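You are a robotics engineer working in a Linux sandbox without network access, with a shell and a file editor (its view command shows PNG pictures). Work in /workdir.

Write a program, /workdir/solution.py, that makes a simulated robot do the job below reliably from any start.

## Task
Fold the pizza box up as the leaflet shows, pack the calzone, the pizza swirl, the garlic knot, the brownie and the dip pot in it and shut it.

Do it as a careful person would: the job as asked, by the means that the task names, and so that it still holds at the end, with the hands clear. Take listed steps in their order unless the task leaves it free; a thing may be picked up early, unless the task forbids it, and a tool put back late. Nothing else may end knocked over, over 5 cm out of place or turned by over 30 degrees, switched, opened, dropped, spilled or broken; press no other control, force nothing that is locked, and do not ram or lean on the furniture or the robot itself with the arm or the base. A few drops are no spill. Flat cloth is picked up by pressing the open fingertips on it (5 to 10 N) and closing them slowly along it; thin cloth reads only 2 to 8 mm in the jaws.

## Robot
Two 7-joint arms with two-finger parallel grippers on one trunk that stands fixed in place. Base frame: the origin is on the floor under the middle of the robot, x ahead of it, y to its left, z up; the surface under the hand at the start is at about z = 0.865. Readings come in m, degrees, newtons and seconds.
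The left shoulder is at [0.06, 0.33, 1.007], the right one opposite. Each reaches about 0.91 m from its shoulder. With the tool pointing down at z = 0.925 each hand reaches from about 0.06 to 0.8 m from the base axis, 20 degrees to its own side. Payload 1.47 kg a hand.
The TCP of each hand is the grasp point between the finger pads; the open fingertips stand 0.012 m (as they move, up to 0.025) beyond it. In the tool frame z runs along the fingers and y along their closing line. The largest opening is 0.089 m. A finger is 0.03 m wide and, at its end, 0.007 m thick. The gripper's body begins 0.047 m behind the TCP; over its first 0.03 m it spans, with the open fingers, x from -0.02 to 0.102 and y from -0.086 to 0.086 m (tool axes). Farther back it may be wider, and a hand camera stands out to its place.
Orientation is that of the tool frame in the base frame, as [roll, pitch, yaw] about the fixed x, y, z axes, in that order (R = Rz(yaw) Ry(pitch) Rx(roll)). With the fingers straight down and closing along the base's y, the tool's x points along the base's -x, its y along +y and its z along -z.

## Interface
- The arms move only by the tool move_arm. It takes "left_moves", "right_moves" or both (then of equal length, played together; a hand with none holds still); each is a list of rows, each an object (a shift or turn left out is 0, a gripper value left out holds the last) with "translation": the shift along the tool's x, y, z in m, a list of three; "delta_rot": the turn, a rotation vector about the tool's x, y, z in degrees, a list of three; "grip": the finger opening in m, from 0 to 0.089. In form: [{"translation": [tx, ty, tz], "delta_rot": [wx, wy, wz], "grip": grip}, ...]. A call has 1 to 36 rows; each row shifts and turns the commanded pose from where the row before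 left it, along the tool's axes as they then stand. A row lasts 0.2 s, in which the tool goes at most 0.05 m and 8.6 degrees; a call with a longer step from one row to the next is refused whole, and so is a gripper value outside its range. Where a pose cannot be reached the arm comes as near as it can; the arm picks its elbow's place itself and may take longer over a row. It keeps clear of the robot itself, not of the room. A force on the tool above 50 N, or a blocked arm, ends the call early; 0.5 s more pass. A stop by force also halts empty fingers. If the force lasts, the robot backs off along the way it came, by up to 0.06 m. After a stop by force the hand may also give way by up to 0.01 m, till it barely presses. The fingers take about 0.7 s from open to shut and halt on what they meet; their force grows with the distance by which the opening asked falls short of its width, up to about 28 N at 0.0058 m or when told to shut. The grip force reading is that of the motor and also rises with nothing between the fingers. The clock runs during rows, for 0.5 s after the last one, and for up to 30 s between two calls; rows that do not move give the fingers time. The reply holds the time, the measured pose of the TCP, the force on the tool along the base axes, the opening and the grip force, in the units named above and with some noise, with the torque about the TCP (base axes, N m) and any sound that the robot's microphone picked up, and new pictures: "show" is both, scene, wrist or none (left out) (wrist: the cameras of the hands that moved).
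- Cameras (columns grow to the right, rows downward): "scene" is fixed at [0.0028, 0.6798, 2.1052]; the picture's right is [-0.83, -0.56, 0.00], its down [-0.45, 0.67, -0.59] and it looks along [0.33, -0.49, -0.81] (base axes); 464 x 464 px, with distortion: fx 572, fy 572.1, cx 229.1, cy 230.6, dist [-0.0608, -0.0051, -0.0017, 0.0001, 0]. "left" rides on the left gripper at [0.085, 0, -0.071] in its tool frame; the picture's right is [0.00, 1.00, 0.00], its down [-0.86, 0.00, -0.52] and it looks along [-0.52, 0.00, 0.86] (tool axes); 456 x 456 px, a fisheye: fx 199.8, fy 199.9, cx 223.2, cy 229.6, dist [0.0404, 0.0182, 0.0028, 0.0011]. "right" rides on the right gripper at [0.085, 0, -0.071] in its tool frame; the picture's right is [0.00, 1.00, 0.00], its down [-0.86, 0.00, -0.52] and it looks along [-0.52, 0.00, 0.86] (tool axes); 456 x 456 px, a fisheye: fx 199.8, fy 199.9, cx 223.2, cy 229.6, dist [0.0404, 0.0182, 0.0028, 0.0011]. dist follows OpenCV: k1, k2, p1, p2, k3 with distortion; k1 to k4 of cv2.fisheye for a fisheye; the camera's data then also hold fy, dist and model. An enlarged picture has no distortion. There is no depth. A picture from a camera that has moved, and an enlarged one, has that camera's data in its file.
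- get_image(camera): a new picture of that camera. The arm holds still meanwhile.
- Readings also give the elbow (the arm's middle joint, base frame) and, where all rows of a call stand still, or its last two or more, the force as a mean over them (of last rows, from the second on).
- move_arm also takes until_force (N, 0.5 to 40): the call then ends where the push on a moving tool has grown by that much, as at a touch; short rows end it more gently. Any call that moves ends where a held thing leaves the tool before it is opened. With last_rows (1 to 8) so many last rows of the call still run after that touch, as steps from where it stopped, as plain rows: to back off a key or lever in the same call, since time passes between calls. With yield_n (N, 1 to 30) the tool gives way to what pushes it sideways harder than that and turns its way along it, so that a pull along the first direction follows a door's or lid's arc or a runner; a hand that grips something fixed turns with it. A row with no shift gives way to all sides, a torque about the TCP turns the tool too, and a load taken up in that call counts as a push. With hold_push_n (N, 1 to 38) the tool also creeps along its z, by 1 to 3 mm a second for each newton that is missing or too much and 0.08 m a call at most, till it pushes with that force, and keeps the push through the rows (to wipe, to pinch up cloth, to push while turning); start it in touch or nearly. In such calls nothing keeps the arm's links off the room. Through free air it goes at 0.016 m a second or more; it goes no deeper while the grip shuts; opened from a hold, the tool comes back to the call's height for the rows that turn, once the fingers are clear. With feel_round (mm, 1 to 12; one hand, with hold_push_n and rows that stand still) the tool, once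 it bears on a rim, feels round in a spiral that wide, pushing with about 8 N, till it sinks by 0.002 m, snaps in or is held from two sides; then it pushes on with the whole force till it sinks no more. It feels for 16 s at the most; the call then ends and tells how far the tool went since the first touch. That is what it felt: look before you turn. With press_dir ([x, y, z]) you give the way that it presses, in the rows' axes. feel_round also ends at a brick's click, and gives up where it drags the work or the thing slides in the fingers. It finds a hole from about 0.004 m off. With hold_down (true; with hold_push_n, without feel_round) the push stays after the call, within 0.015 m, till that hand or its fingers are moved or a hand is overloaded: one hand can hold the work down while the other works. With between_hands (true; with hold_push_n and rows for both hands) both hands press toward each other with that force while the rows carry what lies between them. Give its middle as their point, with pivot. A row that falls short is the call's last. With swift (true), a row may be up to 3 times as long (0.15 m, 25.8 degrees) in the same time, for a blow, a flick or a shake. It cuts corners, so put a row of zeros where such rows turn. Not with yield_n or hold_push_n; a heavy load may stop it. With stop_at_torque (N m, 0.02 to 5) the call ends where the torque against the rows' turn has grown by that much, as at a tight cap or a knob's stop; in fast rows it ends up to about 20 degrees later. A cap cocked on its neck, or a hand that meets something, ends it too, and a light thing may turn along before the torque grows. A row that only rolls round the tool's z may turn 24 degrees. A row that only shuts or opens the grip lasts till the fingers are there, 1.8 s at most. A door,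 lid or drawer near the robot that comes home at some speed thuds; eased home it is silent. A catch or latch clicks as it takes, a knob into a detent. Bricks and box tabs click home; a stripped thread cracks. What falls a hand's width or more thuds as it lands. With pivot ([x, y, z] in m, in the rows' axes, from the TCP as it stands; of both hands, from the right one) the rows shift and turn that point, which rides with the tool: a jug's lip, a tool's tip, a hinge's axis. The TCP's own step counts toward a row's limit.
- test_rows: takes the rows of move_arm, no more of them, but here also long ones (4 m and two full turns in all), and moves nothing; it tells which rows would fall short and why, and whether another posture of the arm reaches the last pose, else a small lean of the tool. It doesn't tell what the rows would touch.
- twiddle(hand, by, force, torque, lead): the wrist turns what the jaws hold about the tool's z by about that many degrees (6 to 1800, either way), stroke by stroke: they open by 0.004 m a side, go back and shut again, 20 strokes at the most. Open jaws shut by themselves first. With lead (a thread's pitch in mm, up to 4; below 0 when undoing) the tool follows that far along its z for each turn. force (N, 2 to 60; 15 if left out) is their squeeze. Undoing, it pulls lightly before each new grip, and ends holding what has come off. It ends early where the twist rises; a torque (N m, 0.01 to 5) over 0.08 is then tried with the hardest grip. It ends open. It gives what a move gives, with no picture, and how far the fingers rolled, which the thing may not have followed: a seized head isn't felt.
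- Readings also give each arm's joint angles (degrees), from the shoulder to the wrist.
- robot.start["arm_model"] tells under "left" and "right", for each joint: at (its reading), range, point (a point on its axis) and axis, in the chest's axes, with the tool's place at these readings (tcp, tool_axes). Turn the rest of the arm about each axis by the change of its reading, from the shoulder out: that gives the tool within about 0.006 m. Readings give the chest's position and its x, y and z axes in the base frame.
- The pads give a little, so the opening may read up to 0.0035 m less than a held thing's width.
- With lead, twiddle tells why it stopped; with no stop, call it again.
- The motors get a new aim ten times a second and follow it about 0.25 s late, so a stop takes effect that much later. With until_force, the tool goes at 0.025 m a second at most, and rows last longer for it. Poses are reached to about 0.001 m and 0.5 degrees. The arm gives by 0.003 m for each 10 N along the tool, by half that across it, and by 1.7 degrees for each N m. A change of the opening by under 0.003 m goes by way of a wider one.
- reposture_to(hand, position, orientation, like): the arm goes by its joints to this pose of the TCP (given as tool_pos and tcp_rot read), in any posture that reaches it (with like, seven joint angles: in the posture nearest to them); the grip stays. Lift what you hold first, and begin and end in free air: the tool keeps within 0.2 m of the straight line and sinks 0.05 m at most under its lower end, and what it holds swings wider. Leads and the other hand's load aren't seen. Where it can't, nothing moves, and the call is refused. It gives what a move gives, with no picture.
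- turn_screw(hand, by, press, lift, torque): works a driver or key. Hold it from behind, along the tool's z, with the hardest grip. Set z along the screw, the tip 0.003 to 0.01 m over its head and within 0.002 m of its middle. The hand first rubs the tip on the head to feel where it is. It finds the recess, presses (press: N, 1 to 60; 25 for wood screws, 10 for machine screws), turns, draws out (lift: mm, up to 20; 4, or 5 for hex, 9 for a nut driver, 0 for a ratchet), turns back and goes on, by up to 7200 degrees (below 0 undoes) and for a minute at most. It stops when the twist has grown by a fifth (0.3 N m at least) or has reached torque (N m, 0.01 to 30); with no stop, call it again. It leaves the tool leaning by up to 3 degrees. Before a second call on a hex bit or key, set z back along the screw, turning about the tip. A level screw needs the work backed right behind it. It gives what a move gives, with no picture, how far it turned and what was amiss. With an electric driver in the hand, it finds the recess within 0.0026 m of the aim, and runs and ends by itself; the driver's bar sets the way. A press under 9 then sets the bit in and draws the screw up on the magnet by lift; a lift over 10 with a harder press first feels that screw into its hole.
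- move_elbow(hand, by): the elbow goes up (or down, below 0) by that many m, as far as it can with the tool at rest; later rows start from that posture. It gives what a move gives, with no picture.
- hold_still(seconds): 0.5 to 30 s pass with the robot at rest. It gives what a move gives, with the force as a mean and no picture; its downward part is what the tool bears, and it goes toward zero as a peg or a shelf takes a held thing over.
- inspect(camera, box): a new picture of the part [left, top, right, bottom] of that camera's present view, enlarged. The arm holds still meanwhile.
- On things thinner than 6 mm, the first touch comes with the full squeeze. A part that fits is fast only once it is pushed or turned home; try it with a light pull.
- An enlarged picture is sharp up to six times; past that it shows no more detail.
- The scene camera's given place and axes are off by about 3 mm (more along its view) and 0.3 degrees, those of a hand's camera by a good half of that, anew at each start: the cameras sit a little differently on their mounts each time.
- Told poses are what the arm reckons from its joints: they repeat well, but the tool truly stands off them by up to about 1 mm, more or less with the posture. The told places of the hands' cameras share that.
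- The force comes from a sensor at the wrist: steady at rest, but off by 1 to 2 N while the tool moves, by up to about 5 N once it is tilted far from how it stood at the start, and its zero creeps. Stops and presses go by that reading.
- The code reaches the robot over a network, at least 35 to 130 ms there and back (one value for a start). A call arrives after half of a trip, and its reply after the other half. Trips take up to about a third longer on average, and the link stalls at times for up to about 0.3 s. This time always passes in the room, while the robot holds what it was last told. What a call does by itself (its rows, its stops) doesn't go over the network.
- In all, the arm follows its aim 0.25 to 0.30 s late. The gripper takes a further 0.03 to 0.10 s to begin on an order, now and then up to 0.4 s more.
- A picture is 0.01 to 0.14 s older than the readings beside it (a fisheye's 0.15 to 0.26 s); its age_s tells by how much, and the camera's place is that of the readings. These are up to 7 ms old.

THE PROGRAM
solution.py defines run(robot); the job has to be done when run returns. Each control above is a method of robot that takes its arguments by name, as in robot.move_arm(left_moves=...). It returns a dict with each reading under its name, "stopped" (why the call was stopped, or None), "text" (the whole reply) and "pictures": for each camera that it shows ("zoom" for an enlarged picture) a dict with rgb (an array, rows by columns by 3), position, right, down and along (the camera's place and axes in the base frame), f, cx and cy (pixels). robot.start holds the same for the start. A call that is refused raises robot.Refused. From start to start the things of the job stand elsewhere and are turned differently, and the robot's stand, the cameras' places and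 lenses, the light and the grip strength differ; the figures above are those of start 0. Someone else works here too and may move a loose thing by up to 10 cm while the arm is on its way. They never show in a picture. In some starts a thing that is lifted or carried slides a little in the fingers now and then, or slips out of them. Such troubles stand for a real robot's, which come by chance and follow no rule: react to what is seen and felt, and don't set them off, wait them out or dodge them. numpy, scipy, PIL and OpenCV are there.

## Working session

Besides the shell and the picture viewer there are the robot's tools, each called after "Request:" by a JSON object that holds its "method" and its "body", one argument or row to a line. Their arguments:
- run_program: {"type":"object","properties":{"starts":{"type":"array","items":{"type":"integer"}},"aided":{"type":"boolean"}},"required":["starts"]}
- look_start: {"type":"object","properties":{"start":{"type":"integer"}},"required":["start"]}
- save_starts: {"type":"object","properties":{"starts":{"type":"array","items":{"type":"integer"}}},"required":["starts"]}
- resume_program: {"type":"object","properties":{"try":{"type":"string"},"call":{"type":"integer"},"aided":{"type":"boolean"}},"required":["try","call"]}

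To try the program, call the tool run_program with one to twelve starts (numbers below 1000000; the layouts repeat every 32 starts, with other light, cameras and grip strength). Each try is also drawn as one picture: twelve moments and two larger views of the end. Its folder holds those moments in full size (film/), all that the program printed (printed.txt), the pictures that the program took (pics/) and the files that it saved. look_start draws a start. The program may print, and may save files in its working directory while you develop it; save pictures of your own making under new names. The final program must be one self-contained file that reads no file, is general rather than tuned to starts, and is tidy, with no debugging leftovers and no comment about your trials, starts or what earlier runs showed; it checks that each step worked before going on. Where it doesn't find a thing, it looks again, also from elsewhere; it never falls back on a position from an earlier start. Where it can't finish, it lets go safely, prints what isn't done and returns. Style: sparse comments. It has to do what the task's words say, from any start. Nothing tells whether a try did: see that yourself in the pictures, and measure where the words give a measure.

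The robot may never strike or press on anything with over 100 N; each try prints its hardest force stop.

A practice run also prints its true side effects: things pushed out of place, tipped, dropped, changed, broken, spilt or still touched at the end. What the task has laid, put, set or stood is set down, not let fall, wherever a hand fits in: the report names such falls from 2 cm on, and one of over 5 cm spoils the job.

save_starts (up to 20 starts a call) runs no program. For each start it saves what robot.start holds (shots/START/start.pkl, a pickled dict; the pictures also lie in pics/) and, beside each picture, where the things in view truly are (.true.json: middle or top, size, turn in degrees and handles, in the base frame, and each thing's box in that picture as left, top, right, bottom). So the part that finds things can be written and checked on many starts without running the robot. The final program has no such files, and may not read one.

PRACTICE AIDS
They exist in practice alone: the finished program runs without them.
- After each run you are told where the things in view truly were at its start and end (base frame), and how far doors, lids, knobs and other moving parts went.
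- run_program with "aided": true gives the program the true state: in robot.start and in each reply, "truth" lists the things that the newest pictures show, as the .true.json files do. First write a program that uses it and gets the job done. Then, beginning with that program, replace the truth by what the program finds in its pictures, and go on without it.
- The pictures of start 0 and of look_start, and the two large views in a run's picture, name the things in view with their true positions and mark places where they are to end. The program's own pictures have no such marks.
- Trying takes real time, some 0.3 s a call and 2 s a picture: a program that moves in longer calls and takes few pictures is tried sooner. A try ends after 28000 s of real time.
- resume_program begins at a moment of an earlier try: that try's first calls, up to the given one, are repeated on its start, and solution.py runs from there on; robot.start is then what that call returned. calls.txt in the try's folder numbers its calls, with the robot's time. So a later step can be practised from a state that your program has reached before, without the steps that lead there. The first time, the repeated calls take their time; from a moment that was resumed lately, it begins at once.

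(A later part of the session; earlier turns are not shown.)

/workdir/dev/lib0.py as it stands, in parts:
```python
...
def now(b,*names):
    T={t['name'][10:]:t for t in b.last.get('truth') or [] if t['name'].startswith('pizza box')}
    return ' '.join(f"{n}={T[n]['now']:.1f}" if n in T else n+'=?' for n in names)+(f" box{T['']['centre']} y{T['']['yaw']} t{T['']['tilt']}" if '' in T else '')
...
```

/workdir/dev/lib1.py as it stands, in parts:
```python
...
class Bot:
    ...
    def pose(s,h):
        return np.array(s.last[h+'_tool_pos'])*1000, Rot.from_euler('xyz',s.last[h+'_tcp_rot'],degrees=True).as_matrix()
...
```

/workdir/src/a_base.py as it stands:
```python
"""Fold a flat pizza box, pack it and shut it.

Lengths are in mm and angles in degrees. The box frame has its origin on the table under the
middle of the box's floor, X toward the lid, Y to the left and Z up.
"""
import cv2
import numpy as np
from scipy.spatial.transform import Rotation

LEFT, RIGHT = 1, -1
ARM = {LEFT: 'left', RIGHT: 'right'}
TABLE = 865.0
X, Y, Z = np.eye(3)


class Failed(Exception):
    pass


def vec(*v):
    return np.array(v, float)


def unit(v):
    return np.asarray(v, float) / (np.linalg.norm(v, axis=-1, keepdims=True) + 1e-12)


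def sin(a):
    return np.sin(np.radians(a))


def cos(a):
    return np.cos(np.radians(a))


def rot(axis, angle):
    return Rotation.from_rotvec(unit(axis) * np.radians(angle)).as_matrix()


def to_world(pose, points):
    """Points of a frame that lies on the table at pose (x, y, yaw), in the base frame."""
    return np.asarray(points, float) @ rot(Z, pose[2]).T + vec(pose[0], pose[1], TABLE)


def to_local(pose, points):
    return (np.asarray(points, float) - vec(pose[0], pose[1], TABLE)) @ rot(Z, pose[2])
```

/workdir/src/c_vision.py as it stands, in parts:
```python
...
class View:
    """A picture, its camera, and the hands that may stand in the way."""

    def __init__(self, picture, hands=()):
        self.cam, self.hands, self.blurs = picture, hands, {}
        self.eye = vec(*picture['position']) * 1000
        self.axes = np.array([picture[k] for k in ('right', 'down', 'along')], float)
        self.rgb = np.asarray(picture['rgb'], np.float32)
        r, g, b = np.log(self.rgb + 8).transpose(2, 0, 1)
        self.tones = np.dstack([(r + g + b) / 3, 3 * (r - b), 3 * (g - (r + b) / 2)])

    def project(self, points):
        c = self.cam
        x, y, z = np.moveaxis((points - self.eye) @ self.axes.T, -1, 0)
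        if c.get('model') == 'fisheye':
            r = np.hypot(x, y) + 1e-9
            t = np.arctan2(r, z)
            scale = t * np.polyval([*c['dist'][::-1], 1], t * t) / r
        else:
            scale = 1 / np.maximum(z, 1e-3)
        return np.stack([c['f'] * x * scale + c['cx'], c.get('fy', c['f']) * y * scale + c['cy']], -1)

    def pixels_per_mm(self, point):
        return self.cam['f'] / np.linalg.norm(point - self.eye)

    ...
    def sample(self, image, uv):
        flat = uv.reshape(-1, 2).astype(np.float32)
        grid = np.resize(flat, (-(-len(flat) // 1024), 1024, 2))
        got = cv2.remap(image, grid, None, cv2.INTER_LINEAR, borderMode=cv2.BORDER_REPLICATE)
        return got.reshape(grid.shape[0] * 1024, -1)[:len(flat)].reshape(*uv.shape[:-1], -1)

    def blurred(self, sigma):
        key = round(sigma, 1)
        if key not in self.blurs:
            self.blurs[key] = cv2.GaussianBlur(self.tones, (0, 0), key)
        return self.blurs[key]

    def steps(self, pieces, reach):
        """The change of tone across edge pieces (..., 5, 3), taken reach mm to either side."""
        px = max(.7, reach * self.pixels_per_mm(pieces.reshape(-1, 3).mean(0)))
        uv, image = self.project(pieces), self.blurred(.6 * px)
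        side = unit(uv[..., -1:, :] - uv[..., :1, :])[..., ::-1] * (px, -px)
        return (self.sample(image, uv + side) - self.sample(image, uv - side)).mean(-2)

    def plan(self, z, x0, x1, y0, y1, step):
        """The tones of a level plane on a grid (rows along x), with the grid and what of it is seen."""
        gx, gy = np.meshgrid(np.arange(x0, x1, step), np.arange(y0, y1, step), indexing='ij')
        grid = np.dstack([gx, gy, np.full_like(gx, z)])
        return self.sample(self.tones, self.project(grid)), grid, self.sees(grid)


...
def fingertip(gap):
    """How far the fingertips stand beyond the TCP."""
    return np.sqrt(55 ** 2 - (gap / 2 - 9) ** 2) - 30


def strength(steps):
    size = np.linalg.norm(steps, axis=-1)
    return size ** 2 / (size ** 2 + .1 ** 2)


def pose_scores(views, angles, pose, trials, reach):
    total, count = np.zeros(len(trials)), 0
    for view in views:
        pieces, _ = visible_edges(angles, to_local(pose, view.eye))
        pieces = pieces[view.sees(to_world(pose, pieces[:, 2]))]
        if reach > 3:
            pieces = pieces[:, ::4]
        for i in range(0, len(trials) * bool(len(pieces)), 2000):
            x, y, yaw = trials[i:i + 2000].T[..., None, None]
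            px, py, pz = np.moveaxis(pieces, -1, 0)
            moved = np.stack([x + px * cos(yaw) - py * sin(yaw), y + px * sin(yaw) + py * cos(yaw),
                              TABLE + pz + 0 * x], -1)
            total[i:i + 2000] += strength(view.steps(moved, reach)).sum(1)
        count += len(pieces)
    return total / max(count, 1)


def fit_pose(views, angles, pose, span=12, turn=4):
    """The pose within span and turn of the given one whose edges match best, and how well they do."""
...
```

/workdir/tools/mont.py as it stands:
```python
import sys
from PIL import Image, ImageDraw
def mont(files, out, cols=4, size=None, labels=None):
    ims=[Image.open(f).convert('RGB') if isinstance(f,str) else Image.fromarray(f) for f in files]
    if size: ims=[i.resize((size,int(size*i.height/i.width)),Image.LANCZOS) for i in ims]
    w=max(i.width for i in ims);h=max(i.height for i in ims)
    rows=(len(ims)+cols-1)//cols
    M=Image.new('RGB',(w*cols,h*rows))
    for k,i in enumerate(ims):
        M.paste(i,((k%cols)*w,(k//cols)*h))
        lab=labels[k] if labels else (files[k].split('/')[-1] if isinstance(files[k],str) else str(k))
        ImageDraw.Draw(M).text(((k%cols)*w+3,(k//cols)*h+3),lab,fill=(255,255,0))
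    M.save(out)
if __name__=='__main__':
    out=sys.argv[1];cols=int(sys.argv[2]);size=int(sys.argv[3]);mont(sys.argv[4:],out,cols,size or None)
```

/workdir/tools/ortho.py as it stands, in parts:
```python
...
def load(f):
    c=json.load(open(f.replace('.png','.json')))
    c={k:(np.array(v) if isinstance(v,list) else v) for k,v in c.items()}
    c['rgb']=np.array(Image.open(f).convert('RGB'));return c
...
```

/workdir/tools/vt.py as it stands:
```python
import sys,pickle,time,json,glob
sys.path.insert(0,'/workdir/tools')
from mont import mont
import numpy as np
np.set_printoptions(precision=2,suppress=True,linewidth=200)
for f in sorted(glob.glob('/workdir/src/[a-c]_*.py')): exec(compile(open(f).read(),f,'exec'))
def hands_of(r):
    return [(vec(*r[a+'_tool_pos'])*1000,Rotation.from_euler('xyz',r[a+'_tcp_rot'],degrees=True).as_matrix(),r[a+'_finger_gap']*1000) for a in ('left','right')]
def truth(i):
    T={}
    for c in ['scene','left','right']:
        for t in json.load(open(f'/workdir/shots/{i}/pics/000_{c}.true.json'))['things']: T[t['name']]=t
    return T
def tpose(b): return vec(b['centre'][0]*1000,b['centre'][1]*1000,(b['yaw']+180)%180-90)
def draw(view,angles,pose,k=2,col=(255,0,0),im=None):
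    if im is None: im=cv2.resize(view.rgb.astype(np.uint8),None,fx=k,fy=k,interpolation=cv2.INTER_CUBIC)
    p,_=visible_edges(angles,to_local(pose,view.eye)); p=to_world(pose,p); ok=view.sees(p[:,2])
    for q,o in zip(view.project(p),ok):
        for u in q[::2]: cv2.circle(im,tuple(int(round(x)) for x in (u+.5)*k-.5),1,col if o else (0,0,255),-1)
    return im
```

View /workdir/view/a.png

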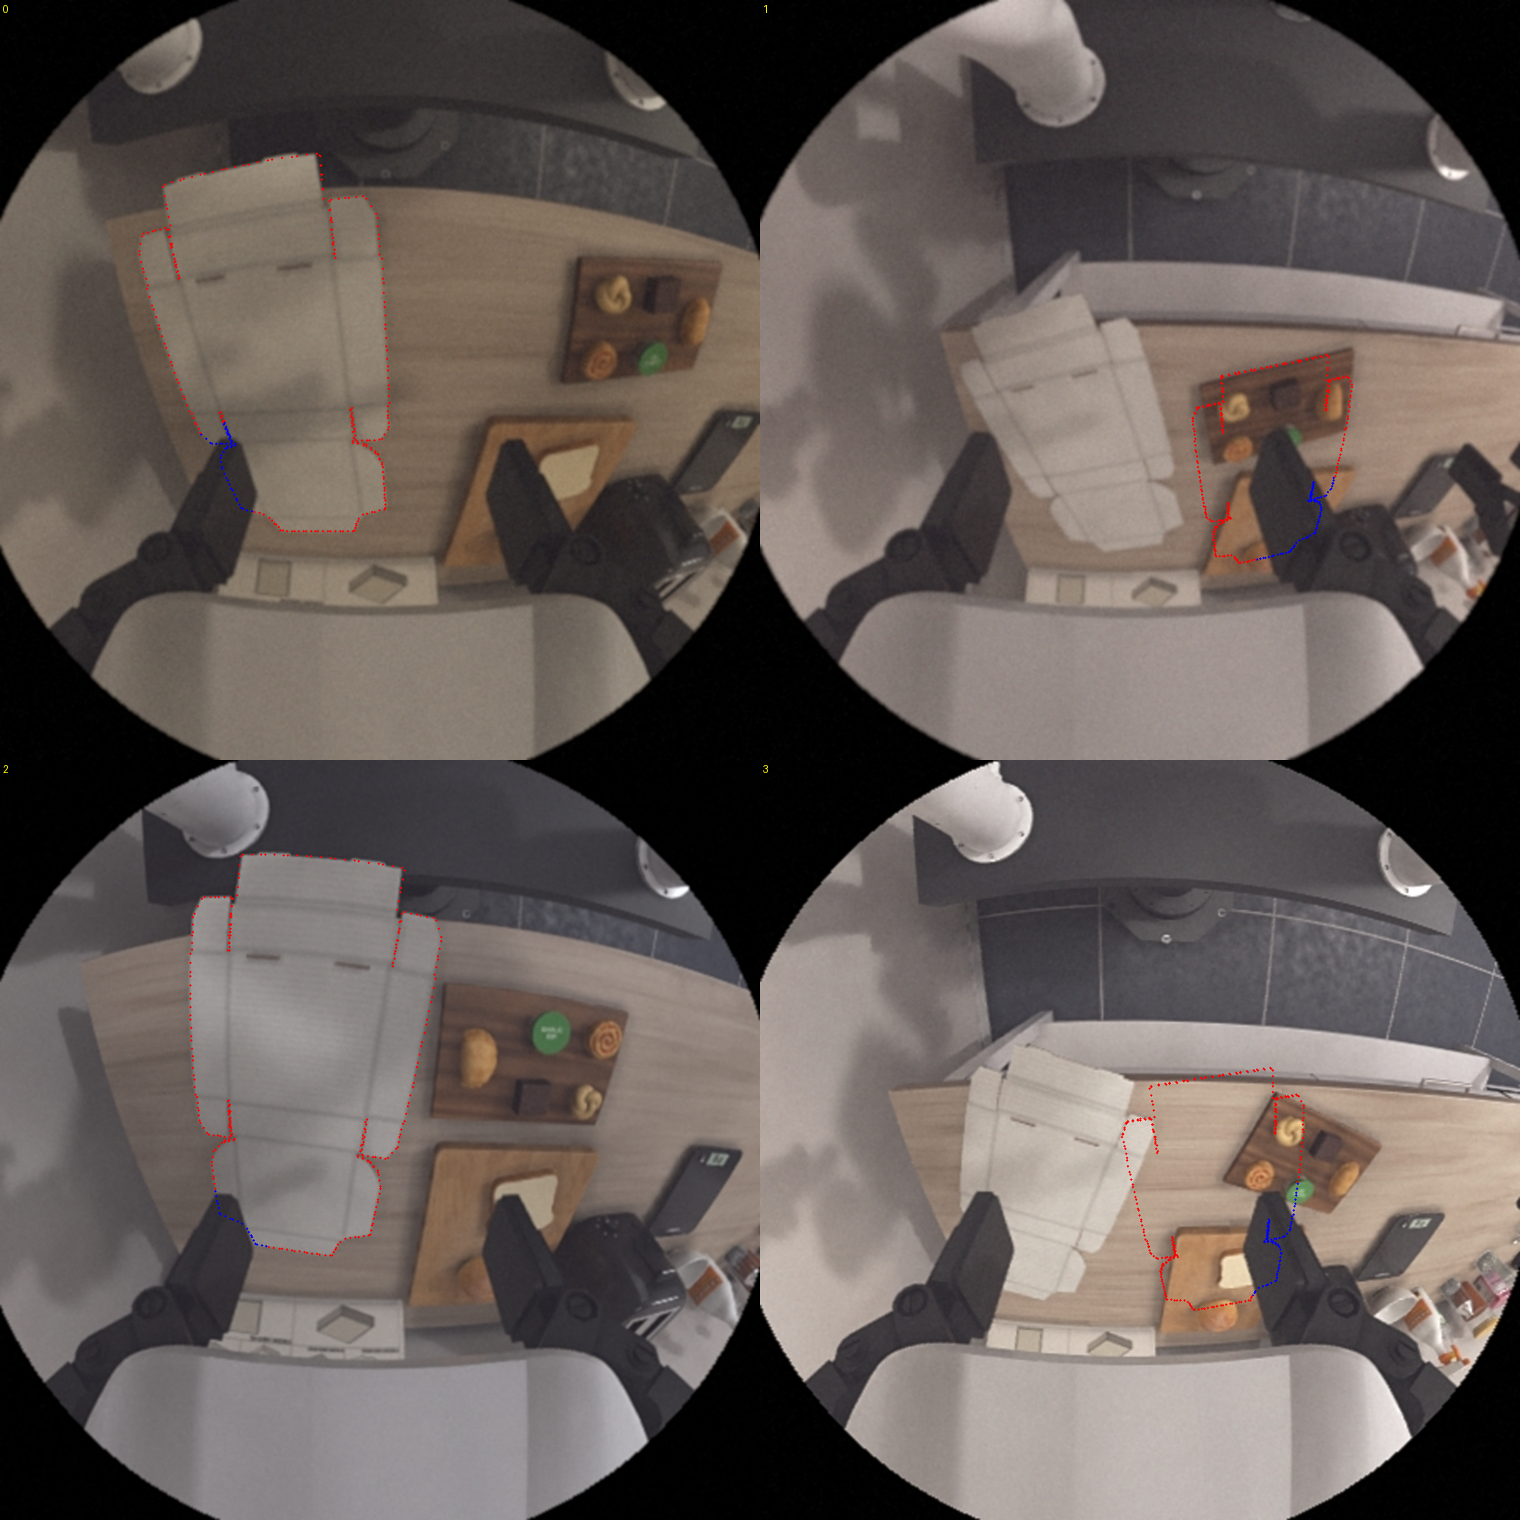

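```bash
cd /workdir; cat > /tmp/t2.py <<'E'
exec(open('/workdir/tools/vt.py').read())
for i in range(0,32,2):
    s=pickle.load(open(f'/workdir/shots/{i}/start.pkl','rb')); tp=tpose(truth(i)['pizza box'])
    o=[]
    for a in('right','left'):
        v=View(s['pictures'][a],hands_of(s))
        g=np.stack(np.meshgrid(np.arange(-70,70,10),np.arange(-70,70,10),[3]),-1).reshape(-1,3)
        card=np.median(v.sample(v.tones,v.project(to_world(tp,g))),0)
        body=np.median(v.tones[375:430,170:280].reshape(-1,3),0)
        o+=[card-body]
    print(i,body,*o)
E
python3 /tmp/t2.py; cat runs/028_start0/pics/093_zoom.json runs/028_start0/pics/000_left.json; grep -n inspect runs/028_start0/calls.txt | head -8
```

```text
0 [ 4.96  0.3  -0.01] [-0.07  0.11  0.03] [-0.07  0.14  0.04]
2 [5.12 0.33 0.  ] [0.12 0.04 0.04] [0.03 0.11 0.05]
4 [ 5.09  0.51 -0.05] [0.19 0.01 0.05] [0.   0.1  0.05]
6 [ 4.92 -0.06 -0.08] [0.19 0.09 0.04] [-0.01  0.12  0.04]
8 [ 4.97  0.22 -0.03] [-0.01  0.13  0.04] [0.04 0.13 0.04]
10 [ 4.91  0.38 -0.03] [0.   0.12 0.04] [0.09 0.12 0.05]
12 [ 4.97  0.15 -0.02] [0.03 0.11 0.04] [0.04 0.13 0.05]
14 [ 4.9   0.23 -0.07] [0.13 0.1  0.04] [0.13 0.13 0.04]
16 [5.09 0.04 0.01] [0.02 0.11 0.03] [0.07 0.11 0.04]
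18 [ 4.82  0.39 -0.06] [0.01 0.13 0.04] [0.14 0.12 0.04]
20 [ 5.03  0.17 -0.06] [-0.05  0.12  0.04] [-0.06  0.12  0.05]
22 [ 4.87  0.4  -0.05] [-0.01  0.1   0.05] [0.02 0.13 0.05]
24 [ 4.81 -0.07 -0.06] [-0.12  0.13  0.03] [0.1  0.12 0.04]
26 [ 4.99  0.04 -0.06] [-0.05  0.1   0.03] [0.1  0.12 0.04]
28 [ 4.95  0.13 -0.05] [0.07 0.12 0.04] [-0.02  0.14  0.04]
30 [ 5.02  0.39 -0.05] [-0.    0.12  0.04] [0.01 0.14 0.04]
{"position": [0.3675, -0.0727, 0.9704], "right": [0.9923, 0.0565, -0.1098], "down": [0.1134, -0.7687, 0.6294], "along": [-0.0489, -0.6371, -0.7692], "f": 207.2, "cx": 215.5, "cy": 115.3, "age_s": 0.224}{"position": [0.2842, 0.2775, 1.1672], "right": [0.0017, 1.0, 0.0003], "down": [0.8561, -0.0015, 0.5169], "along": [0.5169, -0.0007, -0.8561], "f": 199.8, "cx": 223.2, "cy": 229.6, "fy": 199.9, "dist": [0.0404, 0.0182, 0.0028, 0.0011], "model": "fisheye", "age_s": 0.225}31:31 101.5 s inspect
50:50 140.4 s inspect
58:58 156.9 s inspect
63:63 163.7 s inspect
70:70 173.9 s inspect
73:73 179.2 s inspect
74:74 179.3 s inspect
```

```bash
cd /workdir; python3 - <<'E'
import re
s=open('src/c_vision.py').read()
s=s.replace('''    def __init__(self, picture, hands=()):''','''    def __init__(self, picture, hands=(), white=None):''')
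s=s.replace('''3 * (g - (r + b) / 2)])
''','''3 * (g - (r + b) / 2)])
        # The gripper's white body, low in a hand camera's picture, shows the colour cast.
        self.white = np.median(self.tones[375:430, 170:280], (0, 1)) if white is None else white
        self.tones -= self.white
''')
s=s.replace("c['f'] * x * scale + c['cx'], c.get('fy', c['f']) * y * scale + c['cy']], -1)","c['f'] * x * scale + c['cx'], c.get('fy', c['f']) * y * scale + c['cy']], -1) - .5")
a=s.index('    def steps('); b=s.index('    def plan(')
s=s[:a]+'''    def match(self, pieces, reach):
        """How much pieces (..., n, 3) look like edges of card, from the tones reach mm to either side."""
        px = max(.7, reach * self.pixels_per_mm(pieces.reshape(-1, 3).mean(0)))
        uv, image = self.project(pieces), self.blurred(.6 * px)
        side = unit(uv[..., -1:, :] - uv[..., :1, :])[..., ::-1] * (px, -px)
        a, b = self.sample(image, uv + side).mean(-2), self.sample(image, uv - side).mean(-2)
        step = ((a - b) ** 2).sum(-1)
        return step / (step + .1 ** 2) * np.maximum(card_like(a), card_like(b))

'''+s[b:]
a=s.index('def strength('); b=s.index('def pose_scores(')
s=s[:a]+'''def card_like(tones):
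    return np.exp(-((tones[..., 1] - .14) / .3) ** 2) * np.clip(2 * tones[..., 0] + 2.6, 0, 1)


'''+s[b:]
s=s.replace("strength(view.steps(moved, reach)).sum(1)","view.match(moved, reach).sum(1)")
open('src/c_vision.py','w').write(s)
E
cat > /tmp/t1.py <<'E'
exec(open('/workdir/tools/vt.py').read())
E=[]
for i in range(32):
    s=pickle.load(open(f'/workdir/shots/{i}/start.pkl','rb')); tp=tpose(truth(i)['pizza box'])
    V=[View(s['pictures'][a],hands_of(s)) for a in ('right','left')]
    t=time.time(); p,sc=fit_pose(V[:1],{},vec(480,-180,0),200,40); t=time.time()-t
    p2,sc2=fit_pose(V[1:],{},p)
    print(i,(p-tp),round(sc,2),'L',p2-tp,round(sc2,2),round(t,1)); E.append([*(p-tp),*(p2-tp)])
print(np.median(E,0),np.std(E,0))
E
python3 /tmp/t1.py
```

```text
0 [ 2.75 -0.5  -0.08] 0.62 L [-2.5  -0.12  0.17] 0.7 2.9
1 [-0.75 -0.5  -0.08] 0.72 L [-1.5   0.25 -0.21] 0.7 3.3
2 [-0.75  0.5   0.5 ] 0.58 L [ 3.75 -1.   -0.38] 0.72 3.2
3 [-0.25 -1.   -0.  ] 0.71 L [-0.62 -1.38  0.12] 0.64 3.7
4 [ 1.   -1.25 -0.25] 0.71 L [-0.5  -3.88  0.62] 0.65 3.2
5 [0.25 1.   0.17] 0.7 L [ 0.62 -3.12  0.04] 0.63 2.7
6 [ 1.   -1.5  -0.08] 0.52 L [-0.5  -1.5  -0.21] 0.71 3.8
7 [ 0.75 -4.    0.08] 0.66 L [0.38 0.88 0.21] 0.76 3.2
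8 [ 2.   -1.   -0.17] 0.62 L [ 2.38 -2.12 -0.04] 0.74 3.1
9 [-0.75  1.25  0.25] 0.62 L [ 1.5  -4.    0.62] 0.77 3.1
10 [-1.25 -0.75 -0.17] 0.63 L [-3.88  1.88  0.58] 0.66 3.0
11 [-0.5   1.5   0.08] 0.65 L [ 0.25  0.   -0.54] 0.73 3.6
12 [-3.    0.25 -0.08] 0.53 L [ 3.75 -0.5  -0.08] 0.65 3.7
13 [-1.25  2.5   0.17] 0.71 L [ 3.25 -3.88  0.17] 0.75 3.7
14 [ 1.75 -1.    0.42] 0.71 L [2.5  0.12 0.54] 0.75 3.7
15 [ 1.75 -1.25  0.17] 0.67 L [-2.   -2.75  0.17] 0.75 3.6
16 [ 1.25 -1.75 -0.25] 0.61 L [3.12 2.38 0.75] 0.59 3.6
17 [ 1.   -3.25  0.33] 0.65 L [ 1.75 -1.    0.46] 0.63 3.7
18 [1.5  0.25 0.08] 0.58 L [ 2.62 -2.38  0.08] 0.79 3.4
19 [-1.   -1.75 -0.25] 0.7 L [0.88 2.38 0.25] 0.77 3.6
20 [ 0.5  -1.75 -0.  ] 0.66 L [-0.25 -1.75 -0.  ] 0.81 3.6
21 [0.   0.25 0.42] 0.69 L [1.5  0.25 0.67] 0.68 2.6
22 [-3.5   0.75 -0.17] 0.54 L [-0.12  2.62 -0.67] 0.57 3.8
23 [-1.5   0.25 -0.  ] 0.6 L [ 1.88 -2.    1.  ] 0.66 3.9
24 [-0.5  -2.   -0.08] 0.71 L [ 1.    1.38 -0.58] 0.78 2.7
25 [ 0.25 -0.75 -0.08] 0.6 L [ 0.62 -1.5  -0.08] 0.61 2.8
26 [1.75 1.75 0.33] 0.59 L [-0.5   4.75 -0.17] 0.59 3.8
27 [-2.5  -2.    0.33] 0.69 L [-0.25 -2.    0.33] 0.81 3.5
28 [ 2.   -2.   -0.67] 0.68 L [ 2.    2.5  -0.79] 0.63 3.6
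29 [-3.75 -0.75  0.25] 0.65 L [-4.88  1.12  0.25] 0.66 3.5
30 [-0.5  -4.75 -0.08] 0.64 L [ 0.25 -3.62 -0.21] 0.8 3.7
31 [-1.   -1.75 -0.33] 0.66 L [3.88 2.   0.04] 0.59 3.3
[-0.12 -0.88 -0.    0.62 -0.75  0.1 ] [1.62 1.58 0.25 2.09 2.21 0.42]
```

```bash
cd /workdir; cat > /tmp/t3.py <<'E'
exec(open('/workdir/tools/vt.py').read())
ims=[]
for i in (0,6,12,24,28,30):
    s=pickle.load(open(f'/workdir/shots/{i}/start.pkl','rb'))
    v=View(s['pictures']['right'],hands_of(s)); t,g,ok=v.plan(TABLE,150,950,-650,350,2.5)
    w=cv2.applyColorMap(np.clip((t[...,1]+.5)/3*255,0,255).astype(np.uint8),cv2.COLORMAP_TURBO)[...,::-1]*ok[...,None]
    l=cv2.applyColorMap(np.clip((t[...,0]+2)/2.5*255,0,255).astype(np.uint8),cv2.COLORMAP_TURBO)[...,::-1]*ok[...,None]
    ims+=[np.ascontiguousarray(w[::-1,::-1]),np.ascontiguousarray(l[::-1,::-1])]
    print(i,t[60:200:20,330,1],t[100,0:120:10,1])
mont(ims,'/workdir/view/a.png',4,380)
E
python3 /tmp/t3.py
```

```text
0 [0.42 0.32 0.28 0.43 0.38 0.4  1.4 ] [-0.    0.04  0.06  0.05  0.08  0.06  0.01  0.05  0.07  0.07 -0.01 -0.02]
6 [0.4  1.35 0.82 0.81 0.43 0.45 1.18] [0.04 0.1  0.08 0.1  0.05 0.09 0.09 0.08 0.4  0.46 0.51 0.48]
12 [-0.12 -0.03  0.52  0.49  0.51  0.51  0.51] [0.12 0.14 0.07 0.1  0.08 0.12 0.36 0.46 0.39 0.17 0.17 0.15]
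24 [0.42 0.42 0.79 0.9  0.66 0.52 1.42] [0.1  0.1  0.12 0.1  0.09 0.09 0.09 0.05 0.08 0.09 0.1  0.11]
28 [-0.13  0.52  0.4   0.48  0.47  0.47  0.44] [0.09 0.08 0.14 0.03 0.04 0.03 0.18 0.48 0.47 0.47 0.15 0.12]
30 [-0.3  -0.35 -0.    0.54  1.1   0.47  1.01] [0.1  0.1  0.07 0.08 0.14 0.08 0.09 0.11 0.08 0.03 0.08 0.06]
```

View /workdir/view/a.png

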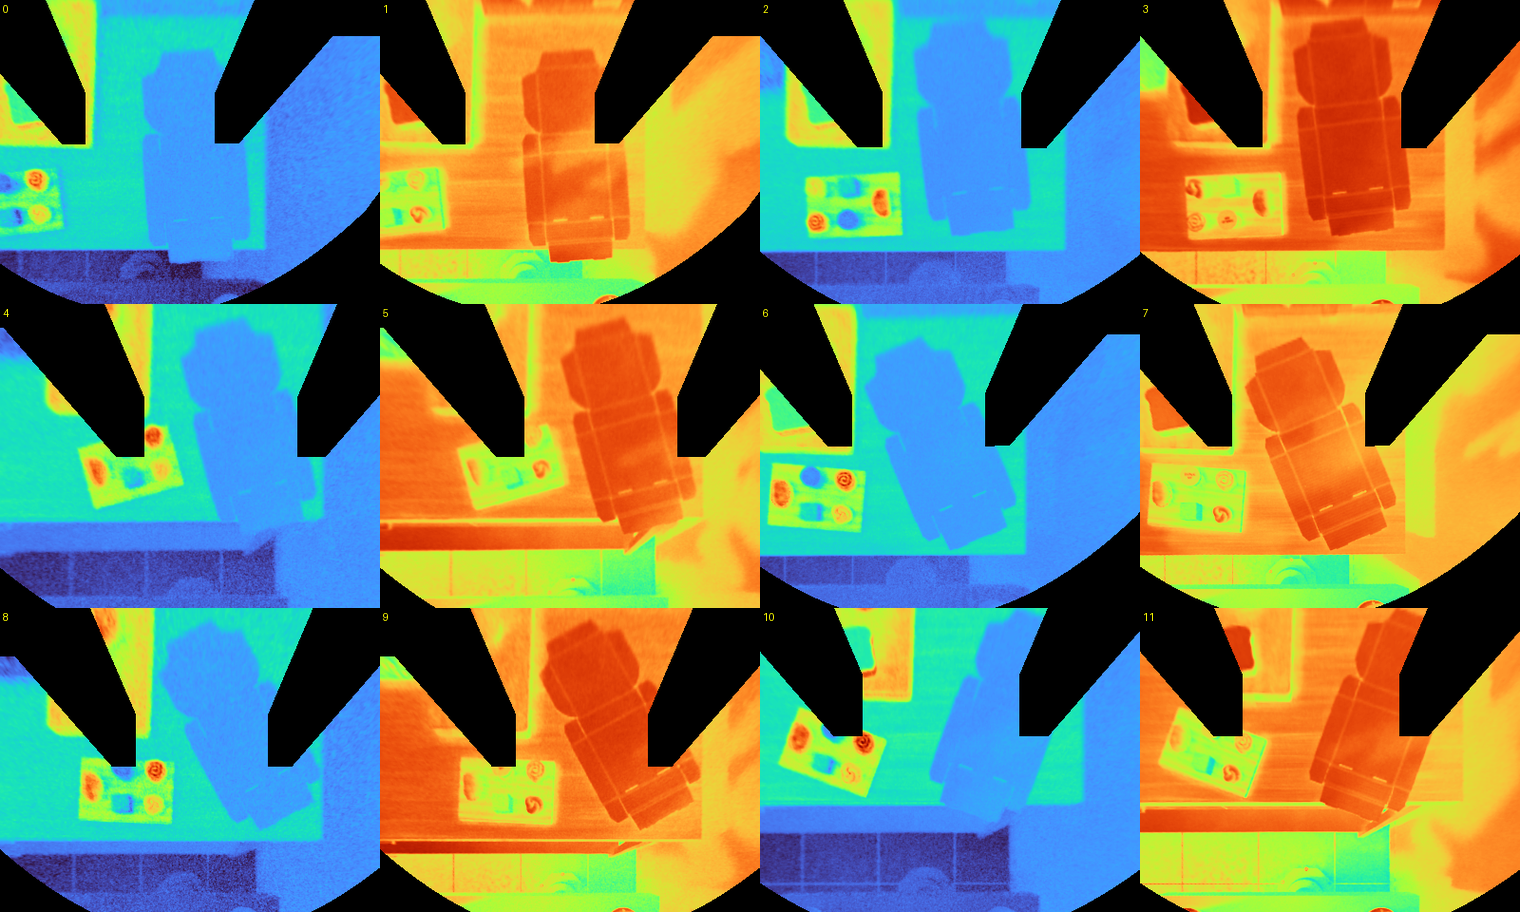

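```bash
cd /workdir; cat >> src/c_vision.py <<'E'

def find_lane(views, pose):
    """The table's front and right edges, and the y at which other things begin to the left of the box."""
    step, window = 2, (pose[0] - 330, pose[0] + 260, pose[1] - 400, pose[1] + 480)
    warm, weight = 0, 0
    for view in views:
        tones, grid, seen = view.plan(TABLE, *window, step)
        share = seen / np.linalg.norm(grid - view.eye, axis=-1) ** 6
        warm, weight = warm + tones[..., 1] * share, weight + share
    warm = cv2.GaussianBlur((warm / (weight + 1e-30)).astype(np.float32), (0, 0), 1.2)
    wood = cv2.morphologyEx((warm > .29).astype(np.uint8), cv2.MORPH_OPEN, np.ones((5, 5)))
    count, labels, stats, _ = cv2.connectedComponentsWithStats(wood)
    table = np.isin(labels, 1 + np.flatnonzero(stats[1:, cv2.CC_STAT_AREA] * step ** 2 > 3000))
    rows, columns = np.flatnonzero(table.sum(1) * step > 120), np.flatnonzero(table.sum(0) * step > 80)
    if not len(rows) or not len(columns):
        return None
    front, right = grid[rows[0], 0, 0], grid[0, columns[0], 1]
    things = table & (warm > .75) & (grid[..., 0] < front + 420)
    busy = np.flatnonzero(things.sum(0) * step > 8)
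    return front, right, grid[0, busy[0] if len(busy) else -1, 1]

E
cat > /tmp/t4.py <<'E'
exec(open('/workdir/tools/vt.py').read())
D={}
for i in range(32):
    s=pickle.load(open(f'/workdir/shots/{i}/start.pkl','rb')); tp=tpose(truth(i)['pizza box'])
    V=[View(s['pictures'][a],hands_of(s)) for a in ('right','left')]
    f,r,l=find_lane(V,tp); D[i]=(tp,f,r,l)
    print(i,tp,'edge',f,r,'things',l,'lane',l-r,'rel',tp[0]-f,tp[1]-r, 'y max',l-190)
pickle.dump(D,open('/workdir/dev/layouts.pkl','wb'))
E
python3 /tmp/t4.py
```

```text
0 [ 454. -167.    4.] edge 292.0 -345.0 things 101.0 lane 446.0 rel 162.0 178.0 y max -89.0
1 [ 497. -105.    9.] edge 337.0 -349.0 things 73.0 lane 422.0 rel 160.0 244.0 y max -117.0
2 [ 478. -191.   13.] edge 242.0 -449.0 things -43.0 lane 406.0 rel 236.0 258.0 y max -233.0
3 [ 465. -267.    8.] edge 291.0 -449.0 things -33.0 lane 416.0 rel 174.0 182.0 y max -223.0
4 [ 513. -164.  -17.] edge 337.0 -452.0 things -10.0 lane 442.0 rel 176.0 288.0 y max -200.0
5 [ 434. -132.   13.] edge 242.0 -298.0 things 72.0 lane 370.0 rel 192.0 166.0 y max -118.0
6 [ 528. -212.    7.] edge 290.0 -452.0 things -26.0 lane 426.0 rel 238.0 240.0 y max -216.0
7 [ 400. -161.   31.] edge 242.0 -353.0 things 93.0 lane 446.0 rel 158.0 192.0 y max -97.0
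8 [460. -71.   1.] edge 244.0 -347.0 things 77.0 lane 424.0 rel 216.0 276.0 y max -113.0
9 [507. -70.   8.] edge 289.0 -304.0 things 140.0 lane 444.0 rel 218.0 234.0 y max -50.0
10 [ 481. -191.   -9.] edge 239.0 -399.0 things 13.0 lane 412.0 rel 242.0 208.0 y max -177.0
11 [ 474. -239.   24.] edge 290.0 -445.0 things -65.0 lane 380.0 rel 184.0 206.0 y max -255.0
12 [ 551. -320.   15.] edge 387.0 -500.0 things -138.0 lane 362.0 rel 164.0 180.0 y max -328.0
13 [ 508. -215.   15.] edge 338.0 -403.0 things -13.0 lane 390.0 rel 170.0 188.0 y max -203.0
14 [ 527. -240.   29.] edge 339.0 -392.0 things 12.0 lane 404.0 rel 188.0 152.0 y max -178.0
15 [ 443. -168.  -12.] edge 291.0 -452.0 things -24.0 lane 428.0 rel 152.0 284.0 y max -214.0
16 [ 509. -239.  -24.] edge 291.0 -449.0 things -67.0 lane 382.0 rel 218.0 210.0 y max -257.0
17 [ 473. -182.   12.] edge 339.0 -350.0 things 30.0 lane 380.0 rel 134.0 168.0 y max -160.0
18 [ 428. -230.    5.] edge 242.0 -398.0 things 46.0 lane 444.0 rel 186.0 168.0 y max -144.0
19 [ 476. -103.   -6.] edge 338.0 -349.0 things 45.0 lane 394.0 rel 138.0 246.0 y max -145.0
20 [ 366. -210.   -9.] edge 242.0 -500.0 things -60.0 lane 440.0 rel 124.0 290.0 y max -250.0
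21 [ 558. -221.   -6.] edge 338.0 -493.0 things -53.0 lane 440.0 rel 220.0 272.0 y max -243.0
22 [ 443. -174.    6.] edge 239.0 -398.0 things -22.0 lane 376.0 rel 204.0 224.0 y max -212.0
23 [ 561. -266.  -15.] edge 385.0 -548.0 things -100.0 lane 448.0 rel 176.0 282.0 y max -290.0
24 [ 509. -150.   23.] edge 291.0 -350.0 things 70.0 lane 420.0 rel 218.0 200.0 y max -120.0
25 [ 523. -114.   17.] edge 293.0 -348.0 things 34.0 lane 382.0 rel 230.0 234.0 y max -156.0
26 [ 467. -222.   -8.] edge 243.0 -446.0 things -2.0 lane 444.0 rel 224.0 224.0 y max -192.0
27 [ 480. -286.   23.] edge 338.0 -496.0 things -94.0 lane 402.0 rel 142.0 210.0 y max -284.0
28 [ 569. -313.   29.] edge 339.0 -495.0 things -109.0 lane 386.0 rel 230.0 182.0 y max -299.0
29 [ 496. -224.  -24.] edge 336.0 -396.0 things 24.0 lane 420.0 rel 160.0 172.0 y max -166.0
30 [ 592. -263.  -20.] edge 432.0 -503.0 things -57.0 lane 446.0 rel 160.0 240.0 y max -247.0
31 [530. -27.   8.] edge 290.0 -299.0 things 145.0 lane 444.0 rel 240.0 272.0 y max -45.0
```

```bash
cd /workdir
cat > src/d_arms.py <<'E'

# ---------------------------------------------------------------- the arms

NARROW_SIDE = (-15.2, 0, 0)
REACH = 628


def attitude(yaw, lean_x, lean_y):
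    """The fingers down and turned by yaw, with the hand's body then leaning toward x and y."""
    return Rotation.from_rotvec(np.radians([-lean_y, lean_x, 0])).as_matrix() @ rot(Z, yaw) @ np.diag([-1., 1, -1])


def attitude_of(R, hand):
    up = -R[:, 2]
    lean = unit(up[:2]) * np.degrees(np.arccos(np.clip(up[2], -1, 1)))
    level = R @ np.diag([-1., 1, -1])
    level = (attitude(0, *lean) @ np.diag([-1., 1, -1])).T @ level
    yaw, lowest = np.degrees(np.arctan2(level[1, 0], level[0, 0])), -35 if hand == LEFT else -335
    return vec((yaw - lowest) % 360 + lowest, *lean)


def shoulder(hand):
    return vec(60, 330 * hand, 1007)


def stretch(hand, tcp, R):
    """The distance from the shoulder to the wrist."""
    back = tcp - 247 * R[:, 2] - shoulder(hand)
    return np.linalg.norm(back - 76 * unit(back - (back @ R[:, 2]) * R[:, 2]))


class At:
    """A waypoint in the box frame for a spot of the fingertips (off, in tool axes from their middle).

    Unless it is rigid, the hand leans as far toward its shoulder as the reach asks for; the
    fingertips' lowest corner stays at or above floor.
    """

    def __init__(self, point, att, gap=0, off=(0, 0, 0), rows=1, floor=-np.inf, rigid=False):
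        self.point, self.att, self.gap, self.off = vec(*point), vec(*att), gap, vec(*off)
        self.rows, self.floor, self.rigid = rows, floor, rigid

    def resolve(self, hand, frame):
        point = to_world(frame, self.point)
        att = vec(self.att[0] + frame[2], *(rot(Z, frame[2]) @ vec(*self.att[1:], 0))[:2])
        home = vec(0, *unit((shoulder(hand) - point)[:2]))
        for _ in range(40):
            R = attitude(*att)
            tcp = point - R @ (vec(0, 0, fingertip(self.gap)) + self.off)
            if self.rigid or stretch(hand, tcp, R) < REACH:
                break
            att = att + home
        lowest = (tcp + R[:, 2] * fingertip(self.gap))[2] - 15.2 * abs(R[2, 0]) - (self.gap / 2 + 6.5) * abs(R[2, 1])
        return Aim(tcp + Z * max(0, TABLE + self.floor - lowest), att, self.gap, self.rows)


Aim = namedtuple('Aim', 'tcp att gap rows')


class Arms:
    def __init__(self, robot):
        self.robot, self.now = robot, robot.start
        self.frame = vec(0, 0, 0)
        self.aims, self.pressing = {}, set()
        for hand in ARM:
            self.settle(hand)

    def read(self, hand, what):
        return np.array(self.now[f'{ARM[hand]}_{what}'], float)

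    def tool(self, hand):
        R = Rotation.from_euler('xyz', self.read(hand, 'tcp_rot'), degrees=True).as_matrix()
        return self.read(hand, 'tool_pos') * 1000, R

    def gap(self, hand):
        return float(self.read(hand, 'finger_gap')) * 1000

    def tip(self, hand, off=(0, 0, 0)):
        tcp, R = self.tool(hand)
        return to_local(self.frame, tcp + R @ (vec(0, 0, fingertip(self.gap(hand))) + off))

    def settle(self, hand):
        """Go on from where the hand really is."""
        tcp, R = self.tool(hand)
        self.aims[hand] = Aim(tcp, attitude_of(R, hand), None, 1)

    def rows(self, hand, way, step):
        last, rows = self.aims[hand], []
        tcp, R = last.tcp, attitude(*last.att)
        for aim in way:
            aim = aim.resolve(hand, self.frame) if isinstance(aim, At) else aim
            shift, turn = aim.tcp - last.tcp, aim.att - last.att
            n = max(aim.rows, int(np.ceil(max(np.linalg.norm(shift) / step, np.linalg.norm(turn) / 7.5) - 1e-6)))
            for share in np.arange(1, n + 1) / n:
                here = Aim(last.tcp + shift * share, last.att + turn * share, aim.gap, 1)
                R1 = attitude(*here.att)
                row = {'translation': (R.T @ (here.tcp - tcp) / 1000).tolist(),
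                       'delta_rot': np.degrees(Rotation.from_matrix(R.T @ R1).as_rotvec()).tolist()}
                if aim.gap is not None:
                    row['grip'] = min(aim.gap / 1000, .089)
                rows.append((row, here))
                tcp, R = here.tcp, R1
            last = aim
        return rows

    def move(self, ways, step=45, **options):
        """Play waypoints for one hand or both. Returns why the robot stopped early, if it did."""
        for hand in ways:
            if hand in self.pressing:
                self.pressing.discard(hand)
                self.settle(hand)
                self.move({hand: [self.aims[hand]._replace(tcp=self.aims[hand].tcp + 25 * Z, rows=2)]})
                self.settle(hand)
            free = np.linalg.norm(self.read(hand, 'force')) < 1.5
            if free and np.linalg.norm(self.tool(hand)[0] - self.aims[hand].tcp) > 2:
                self.settle(hand)
        plans = {hand: self.rows(hand, way, step) for hand, way in ways.items()}
        count = max(map(len, plans.values()))
        for plan in plans.values():
            plan += [({}, plan[-1][1])] * (count - len(plan))
        for i in range(0, count, 36):
            moves = {f'{ARM[hand]}_moves': [row for row, _ in plan[i:i + 36]] for hand, plan in plans.items()}
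            self.now = self.robot.move_arm(**moves, **options)
            for hand, plan in plans.items():
                self.aims[hand] = plan[i:i + 36][-1][1]
            stopped = self.now['stopped']
            astray = any(np.linalg.norm(self.tool(h)[0] - self.aims[h].tcp) > 15 for h in plans)
            if stopped or astray:
                for hand in plans:
                    self.settle(hand)
                if stopped and ('left the tool' in stopped or 'until_force' in options):
                    return stopped
                raise Failed(stopped or 'a pose was out of reach')
        return None

    def go(self, hand, *way, **options):
        return self.move({hand: way}, **options)

    def each(self, hand, *way):
        """Waypoint by waypoint, going on where card slips between the fingers."""
        for point in way:
            for _ in range(3):
                if not self.go(hand, point):
                    break

    def over(self, hand, point, height):
        """Up until the fingertips clear height, across, and down to the waypoint."""
        start, end, top = self.aims[hand], point.resolve(hand, self.frame), TABLE + height + 25
        above = At(vec(*point.point[:2], max(point.point[2], height)), point.att, point.gap, point.off)
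        rise = start._replace(tcp=vec(*start.tcp[:2], max(start.tcp[2] + 25 * (hand in self.pressing), top)), gap=None)
        if stretch(hand, rise.tcp, attitude(*rise.att)) > REACH:
            tip = to_local(self.frame, rise.tcp + attitude(*rise.att)[:, 2] * fingertip(self.gap(hand)))
            lean = (rot(Z, -self.frame[2]) @ vec(*rise.att[1:], 0))[:2]
            rise = At(tip, (rise.att[0] - self.frame[2], *lean), self.gap(hand)).resolve(hand, self.frame)._replace(gap=None)
        return [rise, above, end]

    def press(self, hand, force, bias=(0, 0)):
        """Bear down and keep the push; the slant toward the shoulder cancels the arm's sideways give."""
        tcp, R = self.tool(hand)
        way = .4 * vec(*unit((shoulder(hand) - tcp)[:2]), 0) - Z + rot(Z, self.frame[2]) @ vec(*bias, 0)
        self.now = self.robot.move_arm(**{f'{ARM[hand]}_moves': [{}] * 4}, hold_push_n=force, hold_down=True,
                                       press_dir=(R.T @ unit(way)).tolist())
        self.settle(hand)
        self.pressing.add(hand)

    def wait(self, seconds):
        self.now = self.robot.hold_still(seconds=seconds)

E
python3 - <<'E'
s=open('/workdir/src/a_base.py').read()
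s=s.replace('import cv2\n','from collections import namedtuple\n\nimport cv2\n').replace('from scipy.spatial','from scipy.optimize import least_squares\nfrom scipy.spatial')
open('/workdir/src/a_base.py','w').write(s)
E
grep -n -i "short\|stopped\|blocked" runs/0[23]*/printed.txt | cut -c1-330 | awk 'NR%4==0' | head -20; sed -n '/^def project/,$p' dev/lib0.py | head -0; cat runs/033_start0/printed.txt | cut -c1-200
```

```text
runs/028_start0/printed.txt:48:   !! 66 stopped in row 4 (left hand): the held thing left the tool; the commanded pose is now the measured one
runs/030_start0/printed.txt:2:heard: click, click | stopped in row 1 (left hand): the force on the tool changed by as much as was asked; the commanded pose now lies on the row's line, as far along as the tool got
runs/034_start0/printed.txt:12:   !! 15 left hand out of reach, approached as far as the arm can: row 3 (row 3: the arm would meet the other arm; short by 0.005 m and 0.0 degrees)
runs/034_start0/printed.txt:20:   !! 19 the right forearm leant on something, up to 59 N | stopped in row 3 (right hand): the arm was blocked (hand on the other arm); the commanded pose is now the measured one
frame [ 416. -166.  865.] 4.0
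hold left [ 9.1 30.   5.9] [ 2.  -2.  14.9] elbow [0.128, 0.2392, 1.282] 
#7 t352 grip r at[221.  -81.2  22.7] err[-0.5  1.   1.4] F[-0.1  1.6  0.2] g2.9 gf25.1 oF[ 3. -4. 18.] Ls90 Rs90 LB90 fw89 wt84 iw95 Rw89 box-1,2,0 y4 t0
#8 t354 30 r at[193.  -82.   83.6] err[-1.3  0.1  0. ] F[-2.3  3.  -3.7] g2.9 gf24.6 oF[ 1. -2. 20.] Ls90 Rs90 LB90 fw89 wt84 iw95 bw26 lid4 Rw89 box-1,2,1 y3 t0
#9 t356 60 r at[138.7 -81.  125.1] err[-0.8  1.1  1.1] F[-0.5  2.7 -4.2] g2.9 gf25.6 oF[ 3. -5. 19.] Ls90 LB90 RB89 fw89 wt84 iw95 bw55 lid5 Rw88 box-1,2,1 y3 t1
#10 t359 88 r at[ 76.  -81.3 133.1] err[-0.4  1.   1.1] F[-0.3  3.5 -5.5] g3.2 gf25.0 oF[ 2. -4. 20.] Ls90 LB90 RB89 fw89 wt84 iw95 bw81 lid6 Rw88 box-2,1,1 y3 t0
#12 t363 side l at[100.1 130.7 252.1] err[-0.4  0.7  0.3] F[-0.1 -0.5  0.1] g50.0 gf0.1 oF[-0.  2. -0.] Rs90 LB90 RB89 wt84 bw76 lid11 Lw88 Rw87 box-3,5,2 y1 t1
   snap 13 Rs90 LB90 RB89 wt84 bw76 lid11 Lw88 Rw87 box-3,5,2 y1 t1
#14 t367 grip l at[ 99.5  51.9 252.4] err[-1.   0.1  0.5] F[ 0.6 -1.6  0.2] g2.9 gf24.3 oF[-1.  3.  0.] Rs90 LB90 RB89 wt84 bw77 lid11 Lw88 Rw91 box-8,-1,2 y5 t1
#15 t369 40 l at[ 81.9  52.3 246.3] err[0.6 0.6 0.8] F[ 2.7 -2.   0.8] g3.2 gf24.8 oF[-3.  3. -1.] Rs90 LB90 RB89 wt84 bw77 lid11 Lw88 Rw90 fl40 box-6,-1,2 y4 t1
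#16 t371 70 l at[ 74.2  53.  234.9] err[2.  1.2 1.7] F[ 4.1 -2.3  0.9] g3.6 gf25.6 oF[-4.  3. -1.] Rs90 LB90 RB89 wt84 bw78 lid10 Lw88 Rw89 fl70 box-5,1,2 y3 t1
#17 t372 88 l at[ 71.4  52.9 225.9] err[1.5 1.2 1.6] F[ 3.9 -2.   1.8] g4.0 gf24.9 oF[-4.  4. -2.] Rs90 LB90 RB89 wt84 bw78 lid10 Lw88 Rw89 fl88 box-5,2,2 y3 t1
#19 t383 free l at[ 74.9 129.8 240.8] err[-1.4 -0.2 -0.3] F[-0.2 -0.5  0.1] g30.0 gf0.0 oF[-1.  1.  0.] Rs90 LB90 RB89 wt84 bw78 lid9 Lw88 Rw90 fl50 box-6,-2,2 y4 t1
#20 t385 back r at[174.2 -82.2 104.2] err[-0.7  0.1  1. ] F[-0.4  0.5  0.9] g2.9 gf24.4 oF[0. 0. 0.] Ls90 Rs90 LB90 RB89 bw40 lid2 Lw88 Rw90 fl50 box-0,-1,0 y4 t0
#21 t388 free r at[141.4 -82.1 141.3] err[-0.   0.2  0.8] F[-0.2  0.1  0. ] g30.0 gf0.0 oF[-0. -0.  0.] Ls90 Rs90 LB90 RB89 bw30 Lw88 Rw88 fl50 box-0,-1,0 y4 t0
   snap 23 Ls90 Rs90 LB90 RB89 bw30 Lw88 Rw88 fl50 box-0,-1,0 y4 t0
```

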